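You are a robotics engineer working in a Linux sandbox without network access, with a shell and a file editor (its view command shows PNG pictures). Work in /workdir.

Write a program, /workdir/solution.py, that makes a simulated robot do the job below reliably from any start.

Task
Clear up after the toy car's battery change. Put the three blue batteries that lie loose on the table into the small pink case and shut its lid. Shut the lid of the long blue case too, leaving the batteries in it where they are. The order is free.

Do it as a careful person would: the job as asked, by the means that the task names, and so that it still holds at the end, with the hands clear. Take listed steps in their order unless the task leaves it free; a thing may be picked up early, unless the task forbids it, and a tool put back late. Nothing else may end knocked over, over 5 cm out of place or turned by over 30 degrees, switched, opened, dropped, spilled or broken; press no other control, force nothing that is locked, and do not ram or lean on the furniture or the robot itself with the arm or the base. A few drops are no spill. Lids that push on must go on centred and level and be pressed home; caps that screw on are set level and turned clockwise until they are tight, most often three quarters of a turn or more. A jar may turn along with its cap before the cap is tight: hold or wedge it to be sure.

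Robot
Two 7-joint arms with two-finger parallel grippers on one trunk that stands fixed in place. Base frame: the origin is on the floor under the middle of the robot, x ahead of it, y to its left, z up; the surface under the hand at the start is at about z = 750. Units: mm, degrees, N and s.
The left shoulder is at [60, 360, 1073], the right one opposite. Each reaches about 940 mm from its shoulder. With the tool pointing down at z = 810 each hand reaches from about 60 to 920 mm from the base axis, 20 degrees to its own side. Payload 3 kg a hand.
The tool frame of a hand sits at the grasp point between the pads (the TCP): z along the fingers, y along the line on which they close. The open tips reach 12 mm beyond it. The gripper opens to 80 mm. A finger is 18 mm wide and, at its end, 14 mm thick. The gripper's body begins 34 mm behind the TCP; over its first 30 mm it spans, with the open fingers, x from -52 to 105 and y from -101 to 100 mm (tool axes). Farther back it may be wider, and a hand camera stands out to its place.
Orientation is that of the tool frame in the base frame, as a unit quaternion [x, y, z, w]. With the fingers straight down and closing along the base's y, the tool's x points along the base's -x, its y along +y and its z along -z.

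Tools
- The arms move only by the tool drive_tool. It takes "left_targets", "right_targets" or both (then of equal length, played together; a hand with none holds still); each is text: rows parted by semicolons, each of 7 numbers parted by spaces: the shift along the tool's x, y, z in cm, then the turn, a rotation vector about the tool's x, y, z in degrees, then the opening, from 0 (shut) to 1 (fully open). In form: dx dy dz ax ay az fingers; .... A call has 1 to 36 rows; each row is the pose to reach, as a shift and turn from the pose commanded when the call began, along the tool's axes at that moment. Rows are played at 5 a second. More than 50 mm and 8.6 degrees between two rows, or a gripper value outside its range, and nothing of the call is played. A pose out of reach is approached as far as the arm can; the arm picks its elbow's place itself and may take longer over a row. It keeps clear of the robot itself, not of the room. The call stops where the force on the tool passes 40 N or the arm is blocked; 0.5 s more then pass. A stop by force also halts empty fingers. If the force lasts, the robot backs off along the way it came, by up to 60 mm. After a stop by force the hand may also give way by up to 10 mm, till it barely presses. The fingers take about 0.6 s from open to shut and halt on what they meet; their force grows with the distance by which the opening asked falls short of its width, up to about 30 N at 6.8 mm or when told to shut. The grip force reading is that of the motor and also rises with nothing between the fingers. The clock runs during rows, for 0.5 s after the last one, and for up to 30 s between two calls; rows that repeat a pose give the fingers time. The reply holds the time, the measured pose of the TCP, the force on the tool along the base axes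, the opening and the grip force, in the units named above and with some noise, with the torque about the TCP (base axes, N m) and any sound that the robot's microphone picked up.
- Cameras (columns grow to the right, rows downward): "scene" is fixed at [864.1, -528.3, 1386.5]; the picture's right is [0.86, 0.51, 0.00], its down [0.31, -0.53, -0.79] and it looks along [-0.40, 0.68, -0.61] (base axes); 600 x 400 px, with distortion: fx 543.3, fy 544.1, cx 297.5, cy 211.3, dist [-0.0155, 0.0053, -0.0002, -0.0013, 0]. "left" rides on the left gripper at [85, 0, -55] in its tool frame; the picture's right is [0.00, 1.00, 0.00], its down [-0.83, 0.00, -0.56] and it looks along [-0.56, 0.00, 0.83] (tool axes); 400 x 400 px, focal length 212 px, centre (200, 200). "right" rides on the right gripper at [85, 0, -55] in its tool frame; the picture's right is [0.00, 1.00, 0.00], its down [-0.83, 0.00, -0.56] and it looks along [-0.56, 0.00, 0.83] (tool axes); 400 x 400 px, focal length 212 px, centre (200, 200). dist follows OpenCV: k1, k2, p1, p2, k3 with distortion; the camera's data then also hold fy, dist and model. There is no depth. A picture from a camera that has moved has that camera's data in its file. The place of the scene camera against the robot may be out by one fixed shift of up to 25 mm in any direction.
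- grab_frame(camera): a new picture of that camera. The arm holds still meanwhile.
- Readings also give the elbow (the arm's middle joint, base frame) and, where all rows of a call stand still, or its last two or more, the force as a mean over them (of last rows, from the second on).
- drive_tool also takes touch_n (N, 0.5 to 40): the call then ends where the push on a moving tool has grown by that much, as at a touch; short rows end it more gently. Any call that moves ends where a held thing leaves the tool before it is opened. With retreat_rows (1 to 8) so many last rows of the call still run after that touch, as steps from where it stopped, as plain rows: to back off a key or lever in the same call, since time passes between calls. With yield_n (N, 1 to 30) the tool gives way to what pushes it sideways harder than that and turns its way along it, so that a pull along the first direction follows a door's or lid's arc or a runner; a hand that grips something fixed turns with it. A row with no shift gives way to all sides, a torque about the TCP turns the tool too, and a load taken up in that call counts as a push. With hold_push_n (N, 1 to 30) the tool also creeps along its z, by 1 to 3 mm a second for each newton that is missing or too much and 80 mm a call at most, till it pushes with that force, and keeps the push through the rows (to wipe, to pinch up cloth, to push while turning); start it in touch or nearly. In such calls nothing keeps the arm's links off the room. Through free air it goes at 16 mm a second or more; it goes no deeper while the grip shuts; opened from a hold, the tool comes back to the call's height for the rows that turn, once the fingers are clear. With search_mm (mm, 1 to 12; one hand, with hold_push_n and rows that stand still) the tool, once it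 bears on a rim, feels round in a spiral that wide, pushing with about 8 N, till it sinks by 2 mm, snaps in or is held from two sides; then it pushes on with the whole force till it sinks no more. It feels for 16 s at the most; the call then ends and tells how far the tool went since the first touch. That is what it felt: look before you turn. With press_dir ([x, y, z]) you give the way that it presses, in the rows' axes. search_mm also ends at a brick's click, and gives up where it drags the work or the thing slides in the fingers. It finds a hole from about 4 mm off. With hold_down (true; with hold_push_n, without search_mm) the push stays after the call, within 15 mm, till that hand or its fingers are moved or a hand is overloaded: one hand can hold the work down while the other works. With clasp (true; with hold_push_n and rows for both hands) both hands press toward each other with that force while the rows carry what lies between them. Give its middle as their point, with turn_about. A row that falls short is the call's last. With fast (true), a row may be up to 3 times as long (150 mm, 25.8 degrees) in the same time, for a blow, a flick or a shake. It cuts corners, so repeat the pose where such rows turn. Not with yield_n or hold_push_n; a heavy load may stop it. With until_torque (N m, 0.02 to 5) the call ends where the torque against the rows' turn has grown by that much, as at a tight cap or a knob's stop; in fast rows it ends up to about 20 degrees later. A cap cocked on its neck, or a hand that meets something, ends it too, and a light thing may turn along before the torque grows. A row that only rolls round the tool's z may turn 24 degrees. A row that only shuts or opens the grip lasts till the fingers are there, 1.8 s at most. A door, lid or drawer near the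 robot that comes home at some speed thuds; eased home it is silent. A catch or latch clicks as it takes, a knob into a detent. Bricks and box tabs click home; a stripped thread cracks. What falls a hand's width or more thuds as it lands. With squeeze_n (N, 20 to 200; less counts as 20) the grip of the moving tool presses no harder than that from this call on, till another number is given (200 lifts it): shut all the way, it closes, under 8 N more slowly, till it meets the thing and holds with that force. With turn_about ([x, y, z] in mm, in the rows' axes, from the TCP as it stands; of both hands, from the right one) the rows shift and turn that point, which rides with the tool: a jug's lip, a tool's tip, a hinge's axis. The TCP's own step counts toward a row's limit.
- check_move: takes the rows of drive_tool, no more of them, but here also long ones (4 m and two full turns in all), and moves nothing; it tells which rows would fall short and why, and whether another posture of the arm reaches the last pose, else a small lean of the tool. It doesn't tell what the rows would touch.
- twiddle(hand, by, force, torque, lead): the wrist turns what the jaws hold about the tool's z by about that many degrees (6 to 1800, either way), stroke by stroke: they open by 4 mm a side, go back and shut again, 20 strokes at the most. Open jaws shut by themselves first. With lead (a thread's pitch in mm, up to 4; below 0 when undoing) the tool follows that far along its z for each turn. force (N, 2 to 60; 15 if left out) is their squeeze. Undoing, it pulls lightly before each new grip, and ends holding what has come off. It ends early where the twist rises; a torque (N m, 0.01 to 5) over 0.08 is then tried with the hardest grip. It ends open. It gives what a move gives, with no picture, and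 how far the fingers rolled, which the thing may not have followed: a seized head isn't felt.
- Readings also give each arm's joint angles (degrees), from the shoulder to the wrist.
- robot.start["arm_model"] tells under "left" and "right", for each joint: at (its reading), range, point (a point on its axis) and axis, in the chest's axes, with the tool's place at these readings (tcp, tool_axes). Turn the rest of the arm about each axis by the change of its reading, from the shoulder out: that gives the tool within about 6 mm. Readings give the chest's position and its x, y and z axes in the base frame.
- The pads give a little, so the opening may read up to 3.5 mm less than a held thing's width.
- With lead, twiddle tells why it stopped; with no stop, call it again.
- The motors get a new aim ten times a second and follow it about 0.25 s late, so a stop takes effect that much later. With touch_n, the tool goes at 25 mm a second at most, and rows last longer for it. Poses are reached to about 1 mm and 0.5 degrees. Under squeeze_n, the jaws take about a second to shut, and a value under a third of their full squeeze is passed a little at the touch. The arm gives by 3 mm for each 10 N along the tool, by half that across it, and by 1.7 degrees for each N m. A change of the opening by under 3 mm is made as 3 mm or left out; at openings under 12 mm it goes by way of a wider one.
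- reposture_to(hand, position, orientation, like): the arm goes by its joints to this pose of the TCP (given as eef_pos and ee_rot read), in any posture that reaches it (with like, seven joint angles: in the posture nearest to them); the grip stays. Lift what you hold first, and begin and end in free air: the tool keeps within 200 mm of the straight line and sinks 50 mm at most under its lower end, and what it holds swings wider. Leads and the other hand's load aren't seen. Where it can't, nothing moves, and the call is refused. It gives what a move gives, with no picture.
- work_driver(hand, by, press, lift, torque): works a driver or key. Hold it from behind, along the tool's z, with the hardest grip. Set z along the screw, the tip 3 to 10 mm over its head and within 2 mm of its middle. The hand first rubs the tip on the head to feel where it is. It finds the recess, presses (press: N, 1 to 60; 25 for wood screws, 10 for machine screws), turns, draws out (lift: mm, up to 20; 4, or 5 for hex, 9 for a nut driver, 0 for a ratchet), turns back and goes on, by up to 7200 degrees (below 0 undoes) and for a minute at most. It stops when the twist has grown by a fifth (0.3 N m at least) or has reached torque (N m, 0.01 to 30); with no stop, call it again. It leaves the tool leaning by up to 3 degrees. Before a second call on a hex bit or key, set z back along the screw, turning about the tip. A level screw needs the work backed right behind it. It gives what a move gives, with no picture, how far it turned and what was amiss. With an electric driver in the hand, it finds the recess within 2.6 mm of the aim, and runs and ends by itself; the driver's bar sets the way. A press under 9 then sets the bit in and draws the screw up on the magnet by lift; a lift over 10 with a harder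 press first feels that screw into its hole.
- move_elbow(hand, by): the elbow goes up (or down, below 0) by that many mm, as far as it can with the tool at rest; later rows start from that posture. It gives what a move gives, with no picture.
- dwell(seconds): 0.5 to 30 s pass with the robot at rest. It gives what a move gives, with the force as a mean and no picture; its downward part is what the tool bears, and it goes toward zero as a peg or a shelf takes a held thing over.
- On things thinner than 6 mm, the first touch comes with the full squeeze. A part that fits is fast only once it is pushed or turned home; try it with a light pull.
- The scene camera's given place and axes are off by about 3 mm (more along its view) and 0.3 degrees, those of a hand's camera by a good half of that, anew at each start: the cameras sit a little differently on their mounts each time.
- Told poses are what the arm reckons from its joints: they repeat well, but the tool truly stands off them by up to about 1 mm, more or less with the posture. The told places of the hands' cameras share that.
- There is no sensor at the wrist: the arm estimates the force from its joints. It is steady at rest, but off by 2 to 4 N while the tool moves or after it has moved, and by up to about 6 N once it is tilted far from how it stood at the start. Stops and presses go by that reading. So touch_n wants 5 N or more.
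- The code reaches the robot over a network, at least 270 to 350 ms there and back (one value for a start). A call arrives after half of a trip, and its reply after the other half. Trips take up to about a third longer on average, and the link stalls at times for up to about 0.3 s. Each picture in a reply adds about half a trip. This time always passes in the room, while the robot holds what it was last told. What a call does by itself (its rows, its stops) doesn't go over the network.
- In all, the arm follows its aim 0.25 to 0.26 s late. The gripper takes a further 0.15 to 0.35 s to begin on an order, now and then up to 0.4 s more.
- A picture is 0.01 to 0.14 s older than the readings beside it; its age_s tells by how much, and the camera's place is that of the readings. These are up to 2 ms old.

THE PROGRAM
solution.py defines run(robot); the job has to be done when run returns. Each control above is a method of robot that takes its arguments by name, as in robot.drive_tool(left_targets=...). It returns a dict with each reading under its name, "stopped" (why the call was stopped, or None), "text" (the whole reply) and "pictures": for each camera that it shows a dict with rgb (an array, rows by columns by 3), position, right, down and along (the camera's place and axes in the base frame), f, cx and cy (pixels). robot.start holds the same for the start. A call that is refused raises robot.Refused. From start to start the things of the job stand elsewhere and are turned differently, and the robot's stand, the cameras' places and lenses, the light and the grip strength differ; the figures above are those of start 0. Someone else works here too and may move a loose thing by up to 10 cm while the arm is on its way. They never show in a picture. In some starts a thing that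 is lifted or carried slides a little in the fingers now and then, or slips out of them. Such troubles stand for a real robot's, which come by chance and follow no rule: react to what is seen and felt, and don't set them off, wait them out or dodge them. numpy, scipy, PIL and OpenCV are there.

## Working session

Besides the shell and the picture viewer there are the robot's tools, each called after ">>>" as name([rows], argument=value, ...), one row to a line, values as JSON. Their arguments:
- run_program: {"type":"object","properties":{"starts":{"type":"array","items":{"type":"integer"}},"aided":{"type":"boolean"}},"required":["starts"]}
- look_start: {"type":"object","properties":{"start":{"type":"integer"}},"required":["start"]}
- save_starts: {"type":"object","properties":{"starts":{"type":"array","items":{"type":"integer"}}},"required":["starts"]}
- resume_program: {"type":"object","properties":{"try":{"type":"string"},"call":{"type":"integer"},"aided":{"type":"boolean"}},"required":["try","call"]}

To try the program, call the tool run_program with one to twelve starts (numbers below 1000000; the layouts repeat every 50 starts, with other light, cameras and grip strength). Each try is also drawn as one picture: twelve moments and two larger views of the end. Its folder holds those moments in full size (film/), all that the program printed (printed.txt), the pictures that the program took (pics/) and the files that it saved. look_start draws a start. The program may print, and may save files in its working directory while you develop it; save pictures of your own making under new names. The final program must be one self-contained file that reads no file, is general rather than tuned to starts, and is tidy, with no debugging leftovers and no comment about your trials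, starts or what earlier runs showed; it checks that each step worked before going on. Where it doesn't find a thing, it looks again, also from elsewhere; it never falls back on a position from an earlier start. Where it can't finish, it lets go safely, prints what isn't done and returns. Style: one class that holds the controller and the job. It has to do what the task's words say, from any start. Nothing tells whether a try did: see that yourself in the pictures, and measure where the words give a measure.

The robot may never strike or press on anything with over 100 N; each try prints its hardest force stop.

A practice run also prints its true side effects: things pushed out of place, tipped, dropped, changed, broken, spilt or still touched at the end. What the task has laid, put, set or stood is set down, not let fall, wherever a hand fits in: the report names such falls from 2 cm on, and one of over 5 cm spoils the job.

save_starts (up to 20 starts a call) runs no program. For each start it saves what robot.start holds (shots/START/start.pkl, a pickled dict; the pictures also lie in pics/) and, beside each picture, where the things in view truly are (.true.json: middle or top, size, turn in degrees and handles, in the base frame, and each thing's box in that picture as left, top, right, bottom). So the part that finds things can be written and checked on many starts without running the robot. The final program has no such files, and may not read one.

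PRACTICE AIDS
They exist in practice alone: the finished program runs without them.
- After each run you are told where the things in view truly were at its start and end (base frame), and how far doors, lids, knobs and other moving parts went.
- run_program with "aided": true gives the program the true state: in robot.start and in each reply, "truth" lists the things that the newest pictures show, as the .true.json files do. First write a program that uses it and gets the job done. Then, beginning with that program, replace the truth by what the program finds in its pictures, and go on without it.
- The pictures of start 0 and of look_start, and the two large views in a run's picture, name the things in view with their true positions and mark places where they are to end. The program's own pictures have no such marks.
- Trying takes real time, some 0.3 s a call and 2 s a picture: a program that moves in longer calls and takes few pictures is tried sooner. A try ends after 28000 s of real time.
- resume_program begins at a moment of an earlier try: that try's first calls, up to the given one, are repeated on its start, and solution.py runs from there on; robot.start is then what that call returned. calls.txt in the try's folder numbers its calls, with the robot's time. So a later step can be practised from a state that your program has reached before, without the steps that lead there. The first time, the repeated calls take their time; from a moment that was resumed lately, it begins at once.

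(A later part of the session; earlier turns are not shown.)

>>> run_program(starts=[0,2,3,5,6,7,8,9,11,16,18,26], aided=true)

```text
start 0: the program ran to its end; ended at 60 s after 33 calls; force stops 0; side effects: none; picture: runs/006_start0/film.png
truly, at the start (base frame, mm): toy car battery middle [763.0, 151.0, 757.0], turned 96.0 degrees; pink case top [563.0, 58.0, 754.0], turned 44.0 degrees; toy car battery middle [604.0, 200.0, 757.0], turned 41.0 degrees; toy car battery middle [733.0, 32.0, 757.0], turned -16.0 degrees; pink case lid middle [528.0, 94.0, 818.0], turned to 90.0 degrees (shut 0.0, open 95.0); blue case lid middle [613.0, -200.0, 808.0], turned to 90.0 degrees (shut 0.0, open 95.0); blue case middle [570.0, -200.0, 760.0], turned -90.0 degrees; pink case middle [563.0, 58.0, 761.0], turned 44.0 degrees; new battery middle [550.0, -134.0, 761.0], turned -88.0 degrees; new battery middle [566.0, -136.0, 761.0], turned -91.0 degrees; new battery middle [583.0, -142.0, 761.0], turned 94.0 degrees; plush bee middle [767.0, 417.0, 778.0]
truly, at the end (base frame, mm): toy car battery middle [763.0, 151.0, 757.0], turned 96.0 degrees; pink case top [563.0, 58.0, 754.0], turned 44.0 degrees; toy car battery middle [604.0, 200.0, 757.0], turned 41.0 degrees; toy car battery middle [733.0, 32.0, 757.0], turned -16.0 degrees; pink case lid middle [528.0, 94.0, 818.0], turned to 90.0 degrees (shut 0.0, open 95.0); blue case lid middle [613.0, -200.0, 808.0], turned to 90.0 degrees (shut 0.0, open 95.0); pink case middle [563.0, 58.0, 761.0], turned 44.0 degrees; new battery middle [550.0, -134.0, 761.0], turned -88.0 degrees; new battery middle [566.0, -136.0, 761.0], turned -91.0 degrees; new battery middle [583.0, -142.0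, 761.0], turned 94.0 degrees; blue case middle [570.0, -200.0, 760.0], turned -90.0 degrees; plush bee middle [767.0, 417.0, 778.0]
truly, parts that move: pink case lid turns from 0 (shut) to 95 (open) degrees: 90 at the start, 90 to 90 on the way, 90 at the end; blue case lid turns from 0 (shut) to 95 (open) degrees: 90 at the start, 90 to 90 on the way, 90 at the end; rear wheel pair turns from 0 (shut) to 360 (open) degrees: -0 at the start, -0 to -0 on the way, -0 at the end; front wheel pair turns from 0 (shut) to 360 (open) degrees: -0 at the start, -0 to -0 on the way, -0 at the end; reverse button slides from 0 (shut) to 2 (open) mm: -0 at the start, -0 to -0 on the way, -0 at the end; forward button slides from 0 (shut) to 2 (open) mm: -0 at the start, -0 to -0 on the way, -0 at the end; clear case lid turns from 0 (shut) to 95 (open) degrees: -0 at the start, -0 to -0 on the way, -0 at the end
   2. 103.   8.  85.  32.] 0.0
JUMP right [ 500  -40 1120] -> [499.6, -39.8, 1120.0] F [3.2, -2.8, 2.0] w 79.9 0.0 None 12.3 [25.5, 5.4, 8.0, 102.7, 7.4, 84.6, 31.8] {}
  like [ 16.  14.   1. 117.   3.  59.  14.] 0.0
JUMP right [ 590. -200.  950.] -> [590.2, -200.7, 950.2] F [1.6, -0.3, 1.6] w 79.9 0.0 None 14.6 [15.5, 14.2, 0.4, 116.9, 3.3, 58.5, 13.8] {}
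  like [ -5. -42.  -9. 149.  -6.  73. -10.] 0.0
JUMP right [ 380 -450 1120] -> [379.8, -449.9, 1119.7] F [0.8, -1.5, 2.7] w 79.9 0.1 None 17.7 [-5.4, -41.8, -8.6, 148.9, -5.8, 72.7, -10.1] {}
  like [ 12.   1.  -2. 108.   3.  86.  10.] 0.0
JUMP left [ 560  260 1120] -> [560.2, 258.9, 1119.3] F [-1.7, 1.5, -0.2] w 79.9 0.0 None 20.1 [10.4, 0.8, 0.0, 108.0, 2.6, 85.8, 9.8] {}
  like [  5.  55.   7.  27.  -1. 123.  10.] 0.15
JUMP left [ 720  260 1100] -> [720.5, 260.3, 1100.9] F [-1.3, 0.1, -0.4] w 79.9 0.0 None 23.9 [7.1, 55.1, 0.9, 26.3, 3.1, 123.1, 8.8] {}
REFUSED left [700, 40, 1100] [ 19.  48.  12.  41.   0. 108.  28.] 17.36625305157736 it found no way there; nothing moved
  like [ 31.   5.   2. 103.   8.  85.  32.] 0.0
JUMP left [ 500   40 1120] -> [500.2, 39.9, 1120.4] F [-0.2, 1.6, -0.1] w 79.9 0.0 None 28.5 [24.5, 5.5, 9.0, 102.6, 7.3, 84.6, 32.0] {}
  like [ 14.  39.   1.  83.  10.  55. -75.] 0.0
JUMP left [763. 151. 930.] -> [762.7, 151.0, 930.0] F [-1.0, 0.7, -0.5] w 79.9 0.1 None 32.6 [12.9, 39.5, 2.4, 82.7, 9.8, 55.0, -74.7] {}
  like [ 16.  12.   1. 127. -15.  37.  70.] 0.0
JUMP left [604. 200. 930.] -> [604.3, 200.3, 930.3] F [1.0, 1.6, 0.5] w 79.9 0.1 None 37.5 [17.7, 12.3, 0.0, 126.5, -14.1, 36.9, 69.7] {}
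  like [23. 39.  3. 85. -5. 46. 13.] 0.0
JUMP left [733.  32. 930.] -> [733.0, 32.2, 929.5] F [0.1, 1.6, 0.5] w 79.9 0.1 None 40.4 [22.8, 39.1, 4.4, 85.2, -5.9, 46.1, 13.5] {}
  like [  20.   10.   10.  130.    2.   30. -198.] 0.0
JUMP left [548.6  72.7 940. ] -> [548.4, 72.6, 940.6] F [0.2, 0.2, -0.4] w 79.9 0.1 None 46.9 [17.2, 10.0, 12.8, 130.1, 1.3, 30.5, -197.5] {}
  like [ 30.  17.   2. 115.  -4.  52. -27.] 0.0
JUMP left [562.4  58.3 940. ] -> [562.4, 58.8, 940.3] F [0.0, 2.2, 0.2] w 79.9 0.1 None 52.5 [30.2, 17.5, 1.4, 114.6, -3.5, 52.3, -27.3] {}
  like [  23.   24.    9.  108.   -7.   58. -190.] 0.0
JUMP left [569.3  51.1 910. ] -> [569.1, 50.8, 909.4] F [-0.1, 2.4, 1.2] w 79.9 0.1 None 57.8 [21.1, 24.8, 11.7, 108.1, -8.6, 57.6, -188.8] {}
GO left [569.1  50.8 909.4] -> [569.2, 50.6, 909.6] F [-0.1, 2.3, 1.2] w 13.3 0.1 None 59.4 [21.1, 24.8, 11.7, 108.1, -8.6, 57.6, -188.7] {}

start 2: the program ran to its end; ended at 54 s after 33 calls; force stops 0; side effects: none; picture: runs/006_start2/film.png
truly, at the start (base frame, mm): toy car battery middle [591.0, 173.0, 757.0], turned 41.0 degrees; pink case top [698.0, 71.0, 754.0], turned 179.0 degrees; toy car battery middle [485.0, 237.0, 757.0], turned 86.0 degrees; toy car battery middle [454.0, 57.0, 757.0], turned 113.0 degrees; pink case lid middle [697.0, 21.0, 818.0], turned to 90.0 degrees (shut 0.0, open 95.0); blue case lid middle [613.0, -200.0, 808.0], turned to 90.0 degrees (shut 0.0, open 95.0); new battery middle [566.0, -136.0, 761.0], turned -91.0 degrees; new battery middle [583.0, -142.0, 761.0], turned 94.0 degrees; new battery middle [550.0, -134.0, 761.0], turned -88.0 degrees; blue case middle [570.0, -200.0, 760.0], turned -90.0 degrees; pink case middle [698.0, 71.0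, 761.0], turned 179.0 degrees; rear wheel pair middle [752.0, -270.0, 764.0], turned to -0.0 degrees (shut 0.0, open 360.0); plush bee middle [767.0, 417.0, 778.0]; radio car middle [807.0, -270.0, 778.0], turned -90.0 degrees; reverse button middle [697.0, 533.0, 777.0], slid to -0.0 (shut 0.0, open 2.0); remote control middle [662.0, 540.0, 763.0], turned -86.0 degrees
truly, at the end (base frame, mm): toy car battery middle [591.0, 173.0, 757.0], turned 41.0 degrees; pink case top [698.0, 71.0, 754.0], turned 179.0 degrees; toy car battery middle [485.0, 237.0, 757.0], turned 86.0 degrees; toy car battery middle [454.0, 57.0, 757.0], turned 113.0 degrees; pink case lid middle [697.0, 21.0, 818.0], turned to 90.0 degrees (shut 0.0, open 95.0); blue case lid middle [613.0, -200.0, 808.0], turned to 90.0 degrees (shut 0.0, open 95.0); pink case middle [698.0, 71.0, 761.0], turned 179.0 degrees; new battery middle [583.0, -142.0, 761.0], turned 94.0 degrees; new battery middle [566.0, -136.0, 761.0], turned -91.0 degrees; new battery middle [550.0, -134.0, 761.0], turned -88.0 degrees; blue case middle [570.0, -200.0, 760.0], turned -90.0 degrees; plush bee middle [767.0, 417.0, 778.0]; rear wheel pair middle [752.0, -270.0, 764.0], turned to -0.0 degrees (shut 0.0, open 360.0); radio car middle [807.0, -270.0, 778.0], turned -90.0 degrees; front wheel pair middle [864.0, -270.0, 764.0], turned to -0.0 degrees (shut 0.0, open 360.0)
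truly, parts that move: pink case lid turns from 0 (shut) to 95 (open) degrees: 90 at the start, 90 to 90 on the way, 90 at the end; blue case lid turns from 0 (shut) to 95 (open) degrees: 90 at the start, 90 to 90 on the way, 90 at the end; rear wheel pair turns from 0 (shut) to 360 (open) degrees: -0 at the start, -0 to -0 on the way, -0 at the end; reverse button slides from 0 (shut) to 2 (open) mm: -0 at the start, -0 to -0 on the way, -0 at the end; front wheel pair turns from 0 (shut) to 360 (open) degrees: -0 at the start, -0 to -0 on the way, -0 at the end; forward button slides from 0 (shut) to 2 (open) mm: -0 at the start, -0 to -0 on the way, -0 at the end
  2. 103.   8.  85.  32.] 0.0
JUMP right [ 500  -40 1120] -> [499.5, -40.2, 1120.0] F [0.0, -0.5, -1.3] w 79.9 0.0 None 12.0 [24.6, 5.4, 8.8, 102.7, 7.6, 84.6, 31.9] {}
  like [ 16.  14.   1. 117.   3.  59.  14.] 0.0
JUMP right [ 590. -200.  950.] -> [589.9, -200.5, 949.3] F [-0.5, -0.4, -0.8] w 79.9 0.0 None 14.2 [14.9, 14.3, 1.2, 116.9, 3.0, 58.6, 14.5] {}
  like [ -5. -42.  -9. 149.  -6.  73. -10.] 0.0
JUMP right [ 380 -450 1120] -> [379.5, -450.0, 1120.1] F [-0.2, -0.8, -1.1] w 79.9 0.0 None 17.3 [-5.1, -41.8, -8.9, 148.8, -6.1, 72.9, -10.0] {}
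  like [ 12.   1.  -2. 108.   3.  86.  10.] 0.0
JUMP left [ 560  260 1120] -> [559.8, 259.3, 1119.8] F [-0.5, 2.1, 2.2] w 79.9 0.1 None 19.6 [9.3, 0.8, 1.0, 107.9, 2.6, 86.0, 9.9] {}
  like [  5.  55.   7.  27.  -1. 123.  10.] 0.18
JUMP left [ 720  260 1100] -> [719.9, 260.3, 1100.1] F [-0.2, 0.5, 0.2] w 79.9 0.1 None 23.4 [6.6, 55.1, 2.6, 26.5, 1.7, 123.2, 9.3] {}
REFUSED left [700, 40, 1100] [ 18.  48.  13.  41.  -0. 108.  29.] 17.47706832262971 it found no way there; nothing moved
  like [ 31.   5.   2. 103.   8.  85.  32.] 0.0
JUMP left [ 500   40 1120] -> [499.9, 40.1, 1119.7] F [-0.8, 1.6, 1.5] w 79.9 0.0 None 28.1 [25.6, 5.4, 7.8, 102.8, 7.5, 84.5, 31.6] {}
  like [ 19.  12.   2. 127. -15.  37.  74.] 0.0
JUMP left [591. 173. 930.] -> [591.1, 172.7, 929.8] F [0.1, 0.1, 0.1] w 79.9 0.1 None 30.8 [19.0, 11.9, 1.9, 127.2, -15.4, 37.1, 74.0] {}
  like [ 19.  -3.  -1. 145. -15.  41. 116.] 0.0
JUMP left [485. 237. 930.] -> [485.1, 237.5, 930.4] F [0.9, 0.7, 0.6] w 79.9 0.0 None 33.3 [19.5, -3.3, -1.1, 145.3, -14.7, 41.6, 115.9] {}
  like [ 32.   1.   5. 143.  11.  27. -39.] 0.0
JUMP left [454.  57. 930.] -> [454.0, 57.5, 930.0] F [-0.9, 1.2, -0.1] w 79.9 0.1 None 38.4 [29.4, 1.3, 7.8, 143.3, 10.6, 27.0, -38.8] {}
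  like [ 27.  39.   1.  80. -11.  66. -58.] 0.0
JUMP left [698.2  50.  940. ] -> [698.0, 49.6, 940.6] F [-1.3, 0.1, 0.1] w 79.9 0.1 None 41.7 [26.4, 38.9, 2.1, 80.3, -10.9, 65.9, -57.5] {}
  like [  17.   32.    9.   94.   -3.   50. -204.] 0.0
JUMP left [698.4  70.  940. ] -> [698.4, 70.1, 940.2] F [-1.7, -0.1, -0.6] w 79.9 0.0 None 46.6 [14.9, 32.5, 10.8, 93.6, -4.8, 50.1, -203.2] {}
  like [ 18.  34.   4.  95.   9.  48. -75.] 0.0
JUMP left [698.5  80.  910. ] -> [698.6, 80.3, 909.6] F [-2.0, 1.2, 0.9] w 79.9 0.0 None 51.2 [18.0, 34.4, 4.6, 94.7, 9.5, 47.7, -75.1] {}
GO left [698.6  80.3 909.6] -> [698.6, 80.3, 909.5] F [-2.0, 1.3, 1.0] w 13.9 0.1 None 53.0 [18.0, 34.4, 4.6, 94.7, 9.5, 47.7, -75.2] {}

start 3: the program ran to its end; ended at 52 s after 33 calls; force stops 0; side effects: none; picture: runs/006_start3/film.png
truly, at the start (base frame, mm): toy car battery middle [533.0, 10.0, 757.0], turned -26.0 degrees; pink case top [706.0, 100.0, 754.0], turned 11.0 degrees; toy car battery middle [672.0, 224.0, 757.0], turned 10.0 degrees; toy car battery middle [580.0, 164.0, 757.0], turned -21.0 degrees; pink case lid middle [697.0, 149.0, 818.0], turned to 90.0 degrees (shut 0.0, open 95.0); blue case lid middle [713.0, -250.0, 808.0], turned to 90.0 degrees (shut 0.0, open 95.0); new battery middle [650.0, -184.0, 761.0], turned -88.0 degrees; new battery middle [666.0, -186.0, 761.0], turned -91.0 degrees; blue case middle [670.0, -250.0, 760.0], turned -90.0 degrees; new battery middle [683.0, -192.0, 761.0], turned 94.0 degrees; rear wheel pair middle [805.0, -320.0, 764.0], turned to -0.0 degrees (shut 0.0, open 360.0); pink case middle [706.0, 100.0, 761.0], turned 11.0 degrees; radio car middle [860.0, -320.0, 778.0], turned -90.0 degrees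; front wheel pair middle [917.0, -320.0, 764.0], turned to -0.0 degrees (shut 0.0, open 360.0)
truly, at the end (base frame, mm): toy car battery middle [533.0, 10.0, 757.0], turned -26.0 degrees; pink case top [706.0, 100.0, 754.0], turned 11.0 degrees; toy car battery middle [672.0, 224.0, 757.0], turned 10.0 degrees; toy car battery middle [580.0, 164.0, 757.0], turned -21.0 degrees; pink case lid middle [697.0, 149.0, 818.0], turned to 90.0 degrees (shut 0.0, open 95.0); blue case lid middle [713.0, -250.0, 808.0], turned to 90.0 degrees (shut 0.0, open 95.0); pink case middle [706.0, 100.0, 761.0], turned 11.0 degrees; new battery middle [666.0, -186.0, 761.0], turned -91.0 degrees; new battery middle [650.0, -184.0, 761.0], turned -88.0 degrees; new battery middle [683.0, -192.0, 761.0], turned 94.0 degrees; plush bee middle [867.0, 367.0, 778.0]; blue case middle [670.0, -250.0, 760.0], turned -90.0 degrees; remote control middle [762.0, 490.0, 763.0], turned -86.0 degrees; rear wheel pair middle [805.0, -320.0, 764.0], turned to -0.0 degrees (shut 0.0, open 360.0)
truly, parts that move: pink case lid turns from 0 (shut) to 95 (open) degrees: 90 at the start, 90 to 90 on the way, 90 at the end; blue case lid turns from 0 (shut) to 95 (open) degrees: 90 at the start, 90 to 90 on the way, 90 at the end; rear wheel pair turns from 0 (shut) to 360 (open) degrees: -0 at the start, -0 to -0 on the way, -0 at the end; front wheel pair turns from 0 (shut) to 360 (open) degrees: -0 at the start, -0 to -0 on the way, -0 at the end; reverse button slides from 0 (shut) to 2 (open) mm: -0 at the start, -0 to -0 on the way, -0 at the end; forward button slides from 0 (shut) to 2 (open) mm: -0 at the start, -0 to -0 on the way, -0 at the end
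othing moved
  like [ 31.   5.   2. 103.   8.  85.  32.] 0.0
JUMP right [ 500  -40 1120] -> [499.8, -39.6, 1120.2] F [0.1, -1.3, 1.6] w 79.9 0.0 None 12.2 [24.6, 5.4, 8.9, 102.6, 7.3, 84.6, 31.8] {}
  like [11. 28. -2. 95.  3. 66.  8.] 0.0
JUMP right [ 690. -250.  950.] -> [689.9, -248.9, 950.2] F [-0.4, 0.3, 0.8] w 79.9 0.0 None 15.1 [12.2, 28.4, -3.2, 95.0, 3.5, 66.7, 7.8] {}
  like [ -5. -42.  -9. 149.  -6.  73. -10.] 0.0
JUMP right [ 380 -450 1120] -> [379.8, -450.2, 1120.5] F [-1.0, 0.3, -0.7] w 79.9 0.0 None 19.3 [-4.7, -41.9, -9.1, 148.8, -6.4, 72.8, -9.6] {}
  like [ 12.   1.  -2. 108.   3.  86.  10.] 0.0
JUMP left [ 560  260 1120] -> [560.4, 259.9, 1120.1] F [1.1, -0.8, -0.1] w 79.9 0.1 None 21.7 [9.3, 1.0, 1.0, 107.8, 2.6, 86.1, 9.8] {}
  like [  5.  55.   7.  27.  -1. 123.  10.] 0.08
JUMP left [ 720  260 1100] -> [720.0, 260.0, 1099.9] F [2.8, 1.0, 1.2] w 79.9 0.0 None 25.5 [6.4, 55.0, 3.4, 26.6, 1.1, 123.1, 9.3] {}
REFUSED left [700, 40, 1100] [ 18.  48.  12.  41.  -0. 108.  29.] 17.364805163759065 it found no way there; nothing moved
  like [ 31.   5.   2. 103.   8.  85.  32.] 0.0
JUMP left [ 500   40 1120] -> [499.8, 40.2, 1119.8] F [1.4, 1.3, 0.5] w 79.9 0.0 None 30.2 [25.7, 5.6, 7.7, 102.5, 7.6, 84.9, 31.8] {}
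  like [ 37.  14.  -0. 126.  -4.  30.  14.] 0.0
JUMP left [533.  10. 930.] -> [533.5, 9.7, 930.5] F [-1.9, 1.1, 0.6] w 79.9 0.1 None 33.0 [36.5, 14.0, 0.2, 125.9, -3.3, 30.3, 13.4] {}
  like [ 17.  20.  -4. 117.  -5.  34.  27.] 0.0
JUMP left [672. 224. 930.] -> [672.2, 224.4, 929.7] F [0.7, -1.7, 2.0] w 79.9 0.2 None 35.2 [16.7, 19.7, -3.8, 117.1, -4.4, 34.2, 26.8] {}
  like [ 17.   9.   4. 133.  -1.  28.   0.] 0.0
JUMP left [580. 164. 930.] -> [579.9, 163.8, 929.5] F [0.4, 2.3, -0.1] w 79.9 0.0 None 37.4 [15.3, 9.4, 5.3, 133.0, -1.4, 27.4, 0.3] {}
  like [ 18.  29.   1.  99.  11.  48. 112.] 0.0
JUMP left [702.3 120.5 940. ] -> [702.3, 119.9, 940.2] F [0.9, 1.7, 1.2] w 79.9 0.0 None 41.5 [19.2, 29.4, -0.4, 98.3, 11.9, 48.1, 111.9] {}
  like [20. 36.  2. 85.  1. 64. 23.] 0.0
JUMP left [705.9 100.9 940. ] -> [705.5, 101.1, 939.8] F [0.2, -0.5, 0.0] w 79.9 0.2 None 45.2 [19.7, 36.2, 2.1, 84.7, 1.1, 63.9, 23.1] {}
  like [ 49.  45. -32.  82.  15.  64. 116.] 0.68
JUMP left [707.7  91.1 910. ] -> [707.8, 91.0, 909.8] F [2.2, 0.0, 0.8] w 79.9 0.1 None 49.0 [48.1, 44.6, -31.5, 82.7, 14.7, 63.7, 116.8] {}
GO left [707.8  91.  909.8] -> [707.8, 90.9, 909.8] F [1.7, -0.3, 0.9] w 13.8 0.0 None 51.1 [48.1, 44.6, -31.5, 82.7, 14.6, 63.7, 116.7] {}

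start 5: the program ran to its end; ended at 55 s after 33 calls; force stops 0; side effects: none; picture: runs/006_start5/film.png
truly, at the start (base frame, mm): toy car battery middle [645.0, 71.0, 757.0], turned 166.0 degrees; pink case top [513.0, 8.0, 754.0], turned -3.0 degrees; toy car battery middle [747.0, 206.0, 757.0], turned -106.0 degrees; toy car battery middle [355.0, 141.0, 757.0], turned 151.0 degrees; pink case lid middle [516.0, 58.0, 818.0], turned to 90.0 degrees (shut 0.0, open 95.0); blue case lid middle [513.0, -200.0, 808.0], turned to 90.0 degrees (shut 0.0, open 95.0); new battery middle [483.0, -142.0, 761.0], turned 94.0 degrees; blue case middle [470.0, -200.0, 760.0], turned -90.0 degrees; new battery middle [466.0, -136.0, 761.0], turned -91.0 degrees; new battery middle [450.0, -134.0, 761.0], turned -88.0 degrees; plush bee middle [667.0, 417.0, 778.0]; rear wheel pair middle [708.0, -270.0, 764.0], turned to -0.0 degrees (shut 0.0, open 360.0); pink case middle [513.0, 8.0, 761.0], turned -3.0 degrees; radio car middle [763.0, -270.0, 778.0], turned -90.0 degrees; reverse button middle [597.0, 534.0, 777.0], slid to -0.0 (shut 0.0, open 2.0); remote control middle [562.0, 540.0, 763.0], turned -86.0 degrees
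truly, at the end (base frame, mm): toy car battery middle [645.0, 71.0, 757.0], turned 166.0 degrees; pink case top [513.0, 8.0, 754.0], turned -3.0 degrees; toy car battery middle [747.0, 206.0, 757.0], turned -106.0 degrees; toy car battery middle [355.0, 141.0, 757.0], turned 151.0 degrees; pink case lid middle [516.0, 58.0, 818.0], turned to 90.0 degrees (shut 0.0, open 95.0); blue case lid middle [513.0, -200.0, 808.0], turned to 90.0 degrees (shut 0.0, open 95.0); pink case middle [513.0, 8.0, 761.0], turned -3.0 degrees; new battery middle [466.0, -136.0, 761.0], turned -91.0 degrees; new battery middle [483.0, -142.0, 761.0], turned 94.0 degrees; new battery middle [450.0, -134.0, 761.0], turned -88.0 degrees; blue case middle [470.0, -200.0, 760.0], turned -90.0 degrees; rear wheel pair middle [708.0, -270.0, 764.0], turned to -0.0 degrees (shut 0.0, open 360.0); radio car middle [763.0, -270.0, 778.0], turned -90.0 degrees; notebook middle [580.0, -530.0, 756.0], turned -6.0 degrees; front wheel pair middle [820.0, -270.0, 764.0], turned to -0.0 degrees (shut 0.0, open 360.0)
truly, parts that move: pink case lid turns from 0 (shut) to 95 (open) degrees: 90 at the start, 90 to 90 on the way, 90 at the end; blue case lid turns from 0 (shut) to 95 (open) degrees: 90 at the start, 90 to 90 on the way, 90 at the end; rear wheel pair turns from 0 (shut) to 360 (open) degrees: -0 at the start, -0 to -0 on the way, -0 at the end; reverse button slides from 0 (shut) to 2 (open) mm: -0 at the start, -0 to -0 on the way, -0 at the end; front wheel pair turns from 0 (shut) to 360 (open) degrees: -0 at the start, -0 to -0 on the way, -0 at the end; test button slides from 0 (shut) to 3 (open) mm: -0 at the start, -0 to -0 on the way, -0 at the end; clear case lid turns from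 0 (shut) to 95 (open) degrees: -0 at the start, -0 to -0 on the way, -0 at the end
8.  85.  32.] 0.0
JUMP right [ 500  -40 1120] -> [499.7, -39.8, 1119.9] F [0.8, -0.9, 1.0] w 79.9 0.2 None 12.2 [25.4, 5.5, 8.1, 102.6, 7.4, 84.6, 32.1] {}
  like [ 17.  -0.   2. 137.   4.  53.  17.] 0.0
JUMP right [ 490. -200.  950.] -> [489.7, -200.2, 949.9] F [0.1, -1.0, 2.0] w 79.9 0.0 None 14.7 [17.7, -0.3, 1.7, 136.6, 4.3, 53.1, 16.7] {}
  like [ -5. -42.  -9. 149.  -6.  73. -10.] 0.0
JUMP right [ 380 -450 1120] -> [380.2, -450.4, 1119.9] F [-0.1, -0.7, -0.8] w 79.9 0.1 None 17.4 [-5.5, -41.5, -8.6, 148.7, -5.8, 72.8, -10.2] {}
  like [ 12.   1.  -2. 108.   3.  86.  10.] 0.0
JUMP left [ 560  260 1120] -> [560.4, 259.8, 1119.9] F [-0.7, 1.1, 0.2] w 79.9 0.0 None 19.7 [9.0, 0.9, 1.3, 107.9, 2.6, 85.9, 9.8] {}
  like [  5.  55.   7.  27.  -1. 123.  10.] 0.34
JUMP left [ 720  260 1100] -> [719.8, 260.1, 1100.1] F [0.4, -2.3, -0.7] w 79.9 0.0 None 23.5 [6.7, 55.1, 2.4, 26.4, 1.9, 123.2, 8.9] {}
REFUSED left [700, 40, 1100] [ 19.  48.  12.  41.   0. 108.  29.] 17.645363398916402 it found no way there; nothing moved
  like [ 31.   5.   2. 103.   8.  85.  32.] 0.0
JUMP left [ 500   40 1120] -> [499.8, 40.1, 1120.0] F [-0.5, -0.7, -1.2] w 79.9 0.0 None 28.0 [25.9, 5.4, 7.4, 102.8, 7.7, 84.5, 31.5] {}
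  like [ 23.  23.   3. 112.  -6.  36.  17.] 0.0
JUMP left [645.  71. 930.] -> [644.6, 71.1, 929.7] F [-0.6, 0.1, 0.6] w 79.9 0.0 None 30.8 [22.9, 23.3, 3.9, 111.4, -6.4, 36.1, 17.4] {}
  like [ 17.  36.  -3.  88. -10.  56.  94.] 0.0
JUMP left [747. 206. 930.] -> [747.0, 206.4, 930.1] F [-0.1, -0.5, -0.7] w 79.9 0.1 None 34.2 [16.7, 35.6, -2.6, 88.6, -10.1, 56.0, 94.4] {}
  like [ 32. -20.   5. 168.   1.  23.   8.] 0.0
JUMP left [355. 141. 930.] -> [354.8, 141.3, 929.4] F [0.7, 0.5, -0.2] w 79.9 0.1 None 37.9 [31.6, -20.1, 6.2, 167.6, 1.1, 22.6, 7.8] {}
  like [ 33.  11.   2. 127.  14.  38. 111.] 0.0
JUMP left [514.6  28.  940. ] -> [514.7, 28.7, 939.9] F [-1.2, 0.2, 0.0] w 79.9 0.0 None 41.9 [30.6, 10.7, 4.1, 127.3, 12.9, 37.7, 111.3] {}
  like [  34.   13.    5.  123.   -8.   42. -108.] 0.0
JUMP left [513.4   8.  940. ] -> [513.2, 8.0, 940.3] F [0.5, 0.5, -0.4] w 79.9 0.1 None 48.6 [31.2, 13.2, 7.6, 122.7, -9.2, 42.4, -108.2] {}
  like [  27.   22.   14.  113.  -13.   55. -205.] 0.0
JUMP left [512.8  -2.  910. ] -> [512.5, -1.7, 910.1] F [0.4, 1.0, 0.0] w 79.9 0.1 None 52.5 [24.9, 21.9, 15.9, 113.3, -13.8, 54.7, -204.2] {}
GO left [512.5  -1.7 910.1] -> [512.6, -1.8, 910.1] F [0.5, 1.0, 0.0] w 13.7 0.1 None 54.2 [25.0, 21.9, 15.9, 113.3, -13.8, 54.7, -204.1] {}

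start 6: the program ran to its end; ended at 44 s after 31 calls; force stops 0; side effects: none; picture: runs/006_start6/film.png
truly, at the start (base frame, mm): toy car battery middle [808.0, 203.0, 757.0], turned 37.0 degrees; pink case top [738.0, 94.0, 754.0], turned -171.0 degrees; toy car battery middle [937.0, 217.0, 757.0], turned -65.0 degrees; toy car battery middle [545.0, 41.0, 757.0], turned -81.0 degrees; pink case lid middle [746.0, 45.0, 818.0], turned to 90.0 degrees (shut 0.0, open 95.0); blue case lid middle [713.0, -200.0, 808.0], turned to 90.0 degrees (shut 0.0, open 95.0); new battery middle [650.0, -134.0, 761.0], turned -88.0 degrees; new battery middle [666.0, -136.0, 761.0], turned -91.0 degrees; new battery middle [683.0, -142.0, 761.0], turned 94.0 degrees; blue case middle [670.0, -200.0, 760.0], turned -90.0 degrees; pink case middle [738.0, 94.0, 761.0], turned -171.0 degrees
truly, at the end (base frame, mm): toy car battery middle [808.0, 203.0, 757.0], turned 37.0 degrees; pink case top [738.0, 94.0, 754.0], turned -171.0 degrees; toy car battery middle [937.0, 217.0, 757.0], turned -65.0 degrees; toy car battery middle [545.0, 41.0, 757.0], turned -81.0 degrees; pink case lid middle [746.0, 45.0, 818.0], turned to 90.0 degrees (shut 0.0, open 95.0); blue case lid middle [713.0, -200.0, 808.0], turned to 90.0 degrees (shut 0.0, open 95.0); pink case middle [738.0, 94.0, 761.0], turned -171.0 degrees; new battery middle [666.0, -136.0, 761.0], turned -91.0 degrees; new battery middle [683.0, -142.0, 761.0], turned 94.0 degrees; new battery middle [650.0, -134.0, 761.0], turned -88.0 degrees; blue case middle [670.0, -200.0, 760.0], turned -90.0 degrees; plush bee middle [867.0, 417.0, 778.0]; rear wheel pair middle [895.0, -270.0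, 764.0], turned to -0.0 degrees (shut 0.0, open 360.0); radio car middle [950.0, -270.0, 778.0], turned -90.0 degrees
truly, parts that move: pink case lid turns from 0 (shut) to 95 (open) degrees: 90 at the start, 90 to 90 on the way, 90 at the end; blue case lid turns from 0 (shut) to 95 (open) degrees: 90 at the start, 90 to 90 on the way, 90 at the end; rear wheel pair turns from 0 (shut) to 360 (open) degrees: -0 at the start, -0 to -0 on the way, -0 at the end; front wheel pair turns from 0 (shut) to 360 (open) degrees: -0 at the start, -0 to -0 on the way, -0 at the end; test button slides from 0 (shut) to 3 (open) mm: -0 at the start, -0 to -0 on the way, -0 at the end; forward button slides from 0 (shut) to 2 (open) mm: -0 at the start, -0 to -0 on the way, -0 at the end; clear case lid turns from 0 (shut) to 95 (open) degrees: -0 at the start, -0 to -0 on the way, -0 at the end; reverse button slides from 0 (shut) to 2 (open) mm: -0 at the start, -0 to -0 on the way, -0 at the end
-0.3] w 80.0 0.0 None 7.1 [6.2, 55.1, 4.2, 26.5, 0.4, 123.1, 9.6] {}
REFUSED right [700, -40, 1100] [ 18.  48.  13.  41.  -0. 108.  29.] 17.55102263606767 it found no way there; nothing moved
  like [ 31.   5.   2. 103.   8.  85.  32.] 0.0
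JUMP right [ 500  -40 1120] -> [500.0, -40.0, 1120.0] F [-1.4, 1.3, -0.3] w 80.0 0.1 None 11.5 [26.0, 5.5, 7.5, 102.6, 7.3, 84.7, 31.8] {}
  like [14. 30. -0. 92.  3. 67. 12.] 0.0
JUMP right [ 690. -200.  950.] -> [689.9, -200.3, 949.7] F [-1.1, 0.8, 0.1] w 80.0 0.1 None 13.9 [14.0, 30.1, -0.4, 92.4, 2.8, 67.3, 12.4] {}
  like [ -5. -42.  -9. 149.  -6.  73. -10.] 0.0
JUMP right [ 380 -450 1120] -> [379.9, -450.7, 1120.2] F [-1.3, -0.1, 0.6] w 80.0 0.0 None 17.4 [-5.2, -41.7, -8.8, 148.8, -6.1, 72.8, -10.1] {}
  like [ 12.   1.  -2. 108.   3.  86.  10.] 0.0
JUMP left [ 560  260 1120] -> [560.0, 259.6, 1120.3] F [0.9, 0.0, 1.3] w 80.0 0.1 None 19.6 [10.4, 0.8, -0.1, 107.9, 2.5, 86.0, 9.9] {}
  like [  5.  55.   7.  27.  -1. 123.  10.] 0.12
JUMP left [ 720  260 1100] -> [720.3, 260.0, 1099.5] F [0.6, 0.3, 1.2] w 80.0 0.0 None 23.5 [6.1, 55.1, 4.4, 26.6, 0.4, 123.0, 9.4] {}
REFUSED left [700, 40, 1100] [ 19.  48.  12.  41.   0. 108.  28.] 17.368473625779284 it found no way there; nothing moved
  like [ 31.   5.   2. 103.   8.  85.  32.] 0.0
JUMP left [ 500   40 1120] -> [499.9, 40.3, 1119.7] F [0.0, -1.6, 2.4] w 80.0 0.1 None 27.9 [28.3, 5.4, 5.0, 102.7, 7.4, 84.6, 31.7] {}
  like [19. 44. -9. 76. -2. 54. 52.] 0.0
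JUMP left [808. 203. 930.] -> [808.1, 203.0, 931.1] F [-0.6, -0.2, 2.5] w 80.0 0.0 None 30.5 [19.4, 44.3, -8.7, 75.5, -1.5, 54.2, 51.3] {}
  like [ 34.  14.  -2. 125.  14.  35. -60.] 0.0
JUMP left [545.  41. 930.] -> [545.2, 41.0, 930.1] F [-0.6, -1.2, 0.5] w 80.0 0.1 None 34.6 [32.5, 13.8, -0.2, 124.9, 12.8, 35.4, -58.9] {}
  like [ 25.  46.  -1.  67.  -8.  72. -53.] 0.0
JUMP left [741.2  73.8 940. ] -> [741.2, 73.9, 940.2] F [-0.1, -0.2, 2.0] w 80.0 0.0 None 37.7 [25.4, 46.7, -1.0, 66.7, -7.9, 72.6, -53.5] {}
  like [ 22.  41.   1.  78.  -6.  63. -70.] 0.0
JUMP left [738.   93.6 940. ] -> [738.0, 93.5, 940.2] F [-0.5, 0.8, 2.4] w 80.0 0.1 None 39.6 [20.5, 40.7, 2.8, 77.8, -7.3, 63.2, -69.3] {}
  like [ 17.  38.   2.  88.  10.  49. -68.] 0.0
JUMP left [736.4 103.5 910. ] -> [736.5, 103.6, 909.7] F [1.0, 0.1, 0.0] w 80.0 0.1 None 41.5 [16.1, 38.4, 3.8, 88.1, 8.6, 49.1, -67.2] {}
GO left [736.5 103.6 909.7] -> [736.6, 103.9, 910.0] F [0.8, 0.2, -0.3] w 13.4 0.1 None 43.5 [16.0, 38.4, 3.8, 88.1, 8.6, 49.1, -67.3] {}

start 7: the program ran to its end; ended at 56 s after 33 calls; force stops 0; side effects: none; picture: runs/006_start7/film.png
truly, at the start (base frame, mm): toy car battery middle [634.0, 4.0, 757.0], turned -63.0 degrees; pink case top [768.0, 151.0, 754.0], turned -90.0 degrees; toy car battery middle [560.0, 274.0, 757.0], turned 75.0 degrees; toy car battery middle [542.0, 194.0, 757.0], turned -72.0 degrees; pink case lid middle [818.0, 151.0, 818.0], turned to 90.0 degrees (shut 0.0, open 95.0); blue case lid middle [663.0, -250.0, 808.0], turned to 90.0 degrees (shut 0.0, open 95.0); blue case middle [620.0, -250.0, 760.0], turned -90.0 degrees; new battery middle [633.0, -192.0, 761.0], turned 94.0 degrees; new battery middle [616.0, -186.0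, 761.0], turned -91.0 degrees; new battery middle [600.0, -184.0, 761.0], turned -88.0 degrees; rear wheel pair middle [824.0, -320.0, 764.0], turned to -0.0 degrees (shut 0.0, open 360.0); radio car middle [879.0, -320.0, 778.0], turned -90.0 degrees; pink case middle [768.0, 151.0, 761.0], turned -90.0 degrees; front wheel pair middle [936.0, -320.0, 764.0], turned to -0.0 degrees (shut 0.0, open 360.0); notebook middle [730.0, -580.0, 756.0], turned -6.0 degrees; remote control middle [712.0, 490.0, 763.0], turned -86.0 degrees
truly, at the end (base frame, mm): toy car battery middle [634.0, 4.0, 757.0], turned -63.0 degrees; pink case top [768.0, 151.0, 754.0], turned -90.0 degrees; toy car battery middle [560.0, 274.0, 757.0], turned 75.0 degrees; toy car battery middle [542.0, 194.0, 757.0], turned -72.0 degrees; pink case lid middle [818.0, 151.0, 818.0], turned to 90.0 degrees (shut 0.0, open 95.0); blue case lid middle [663.0, -250.0, 808.0], turned to 90.0 degrees (shut 0.0, open 95.0); pink case middle [768.0, 151.0, 761.0], turned -90.0 degrees; plush bee middle [817.0, 367.0, 778.0]; new battery middle [616.0, -186.0, 761.0], turned -91.0 degrees; plush lamb middle [898.0, 495.0, 778.0]; new battery middle [633.0, -192.0, 761.0], turned 94.0 degrees; new battery middle [600.0, -184.0, 761.0], turned -88.0 degrees; clear case lid middle [1033.0, 426.0, 774.0], turned to -0.0 degrees (shut 0.0, open 95.0); small screwdriver middle [1026.0, 408.0, 761.0], turned -94.0 degrees; clear case middle [1034.0, 426.0, 759.0], turned -91.0 degrees
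truly, parts that move: pink case lid turns from 0 (shut) to 95 (open) degrees: 90 at the start, 90 to 90 on the way, 90 at the end; blue case lid turns from 0 (shut) to 95 (open) degrees: 90 at the start, 90 to 90 on the way, 90 at the end; rear wheel pair turns from 0 (shut) to 360 (open) degrees: -0 at the start, -0 to -0 on the way, -0 at the end; front wheel pair turns from 0 (shut) to 360 (open) degrees: -0 at the start, -0 to -0 on the way, -0 at the end; test button slides from 0 (shut) to 3 (open) mm: -0 at the start, -0 to -0 on the way, -0 at the end; reverse button slides from 0 (shut) to 2 (open) mm: -0 at the start, -0 to -0 on the way, -0 at the end; clear case lid turns from 0 (shut) to 95 (open) degrees: -0 at the start, -0 to -0 on the way, -0 at the end
no way there; nothing moved
  like [ 31.   5.   2. 103.   8.  85.  32.] 0.0
JUMP right [ 500  -40 1120] -> [500.2, -40.3, 1120.2] F [0.0, 0.1, 0.5] w 80.0 0.0 None 12.0 [26.0, 5.4, 7.3, 102.6, 7.6, 84.6, 31.9] {}
  like [ 12.  20.  -2. 108.   3.  62.   9.] 0.0
JUMP right [ 640. -250.  950.] -> [640.0, -249.8, 950.0] F [0.9, 1.0, 1.1] w 80.0 0.0 None 14.9 [12.4, 20.2, -2.3, 107.9, 3.0, 61.9, 8.6] {}
  like [ -5. -42.  -9. 149.  -6.  73. -10.] 0.0
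JUMP right [ 380 -450 1120] -> [380.2, -450.3, 1120.2] F [-0.4, 1.4, -0.3] w 80.0 0.0 None 19.0 [-4.9, -41.8, -9.0, 148.8, -6.2, 72.7, -9.7] {}
  like [ 12.   1.  -2. 108.   3.  86.  10.] 0.0
JUMP left [ 560  260 1120] -> [559.9, 260.2, 1120.3] F [-1.8, -0.3, -0.6] w 80.0 0.1 None 22.2 [9.7, 0.8, 0.6, 107.9, 2.7, 86.0, 9.9] {}
  like [  5.  55.   7.  27.  -1. 123.  10.] 0.07
JUMP left [ 720  260 1100] -> [720.2, 260.6, 1100.0] F [-0.3, 0.4, 0.0] w 80.0 0.2 None 26.7 [6.6, 54.2, 2.4, 28.1, 1.8, 122.3, 9.4] {}
REFUSED left [700, 40, 1100] [ 19.  48.  12.  41.   0. 108.  28.] 17.35506909709351 it found no way there; nothing moved
  like [ 31.   5.   2. 103.   8.  85.  32.] 0.0
JUMP left [ 500   40 1120] -> [500.2, 40.1, 1120.4] F [1.7, 0.1, -0.8] w 80.0 0.0 None 31.2 [24.5, 5.6, 8.9, 102.5, 7.5, 84.8, 32.0] {}
  like [ 29.  27.   3. 105.   6.  40. -37.] 0.0
JUMP left [634.   4. 930.] -> [633.8, 4.0, 929.9] F [-0.1, 0.1, 0.7] w 80.0 0.1 None 34.4 [28.4, 27.1, 2.9, 104.9, 6.1, 39.7, -36.6] {}
  like [ 16.   5.  -4. 135. -15.  40.  98.] 0.0
JUMP left [560. 274. 930.] -> [560.0, 274.5, 929.9] F [0.0, -0.4, -1.3] w 80.0 0.1 None 39.1 [20.9, 5.3, -9.2, 135.4, -14.7, 39.7, 98.2] {}
  like [ 16.   4.   2. 139.  15.  32. -66.] 0.0
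JUMP left [542. 194. 930.] -> [541.6, 194.1, 929.8] F [0.7, 0.9, 0.0] w 80.0 0.0 None 44.7 [13.2, 3.9, 4.6, 138.7, 14.7, 32.5, -66.3] {}
  like [15. 59.  0. 44.  2. 87. 15.] 0.0
JUMP left [789. 151. 940.] -> [788.9, 151.2, 940.1] F [1.4, -0.6, -0.7] w 80.0 0.1 None 48.9 [16.6, 58.9, -2.8, 44.3, 5.0, 86.5, 14.0] {}
  like [16. 46.  0. 68.  1. 71. 15.] 0.0
JUMP left [769. 151. 940.] -> [768.3, 151.0, 939.9] F [0.7, -2.2, -1.3] w 80.0 0.1 None 51.2 [16.4, 45.7, -0.3, 68.3, 1.6, 70.8, 15.2] {}
  like [18. 37. -1. 91. -3. 42. 19.] 0.0
JUMP left [759. 151. 910.] -> [758.7, 151.2, 910.2] F [0.8, 0.9, 0.1] w 80.0 0.2 None 53.5 [19.3, 37.3, -2.6, 91.3, -2.2, 42.0, 18.9] {}
GO left [758.7 151.2 910.2] -> [758.8, 151.1, 910.0] F [0.9, 0.6, 0.5] w 13.7 0.0 None 55.3 [19.3, 37.3, -2.6, 91.3, -2.2, 42.1, 18.9] {}

start 8: the program ran to its end; ended at 46 s after 28 calls; force stops 0; side effects: none; picture: runs/006_start8/film.png
truly, at the start (base frame, mm): toy car battery middle [650.0, -68.0, 757.0], turned 1.0 degrees; pink case top [857.0, 67.0, 754.0], turned 12.0 degrees; toy car battery middle [868.0, 179.0, 757.0], turned 66.0 degrees; toy car battery middle [520.0, 186.0, 757.0], turned -38.0 degrees; pink case lid middle [847.0, 116.0, 818.0], turned to 90.0 degrees (shut 0.0, open 95.0); blue case lid middle [663.0, -300.0, 808.0], turned to 90.0 degrees (shut 0.0, open 95.0); new battery middle [600.0, -234.0, 761.0], turned -88.0 degrees; new battery middle [616.0, -236.0, 761.0], turned -91.0 degrees; new battery middle [633.0, -242.0, 761.0], turned 94.0 degrees; plush bee middle [817.0, 317.0, 778.0]; reverse button middle [747.0, 433.0, 777.0], slid to -0.0 (shut 0.0, open 2.0); blue case middle [620.0, -300.0, 760.0], turned -90.0 degrees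; remote control middle [712.0, 440.0, 763.0], turned -86.0 degrees; forward button middle [745.0, 450.0, 777.0], slid to -0.0 (shut 0.0, open 2.0); plastic pot plant middle [714.0, 534.0, 823.0], turned -90.0 degrees; pink case middle [857.0, 67.0, 761.0], turned 12.0 degrees
truly, at the end (base frame, mm): toy car battery middle [650.0, -68.0, 757.0], turned 1.0 degrees; pink case top [857.0, 67.0, 754.0], turned 12.0 degrees; toy car battery middle [868.0, 179.0, 757.0], turned 66.0 degrees; toy car battery middle [520.0, 186.0, 757.0], turned -38.0 degrees; pink case lid middle [847.0, 116.0, 818.0], turned to 90.0 degrees (shut 0.0, open 95.0); blue case lid middle [663.0, -300.0, 808.0], turned to 90.0 degrees (shut 0.0, open 95.0); pink case middle [857.0, 67.0, 761.0], turned 12.0 degrees; plush bee middle [817.0, 317.0, 778.0]; clear case middle [1034.0, 376.0, 759.0], turned -91.0 degrees; plush lamb middle [898.0, 445.0, 778.0]; reverse button middle [747.0, 433.0, 777.0], slid to -0.0 (shut 0.0, open 2.0); forward button middle [745.0, 450.0, 777.0], slid to -0.0 (shut 0.0, open 2.0); remote control middle [712.0, 440.0, 763.0], turned -86.0 degrees; new battery middle [633.0, -242.0, 761.0], turned 94.0 degrees; new battery middle [616.0, -236.0, 761.0], turned -91.0 degrees; new battery middle [600.0, -234.0, 761.0], turned -88.0 degrees
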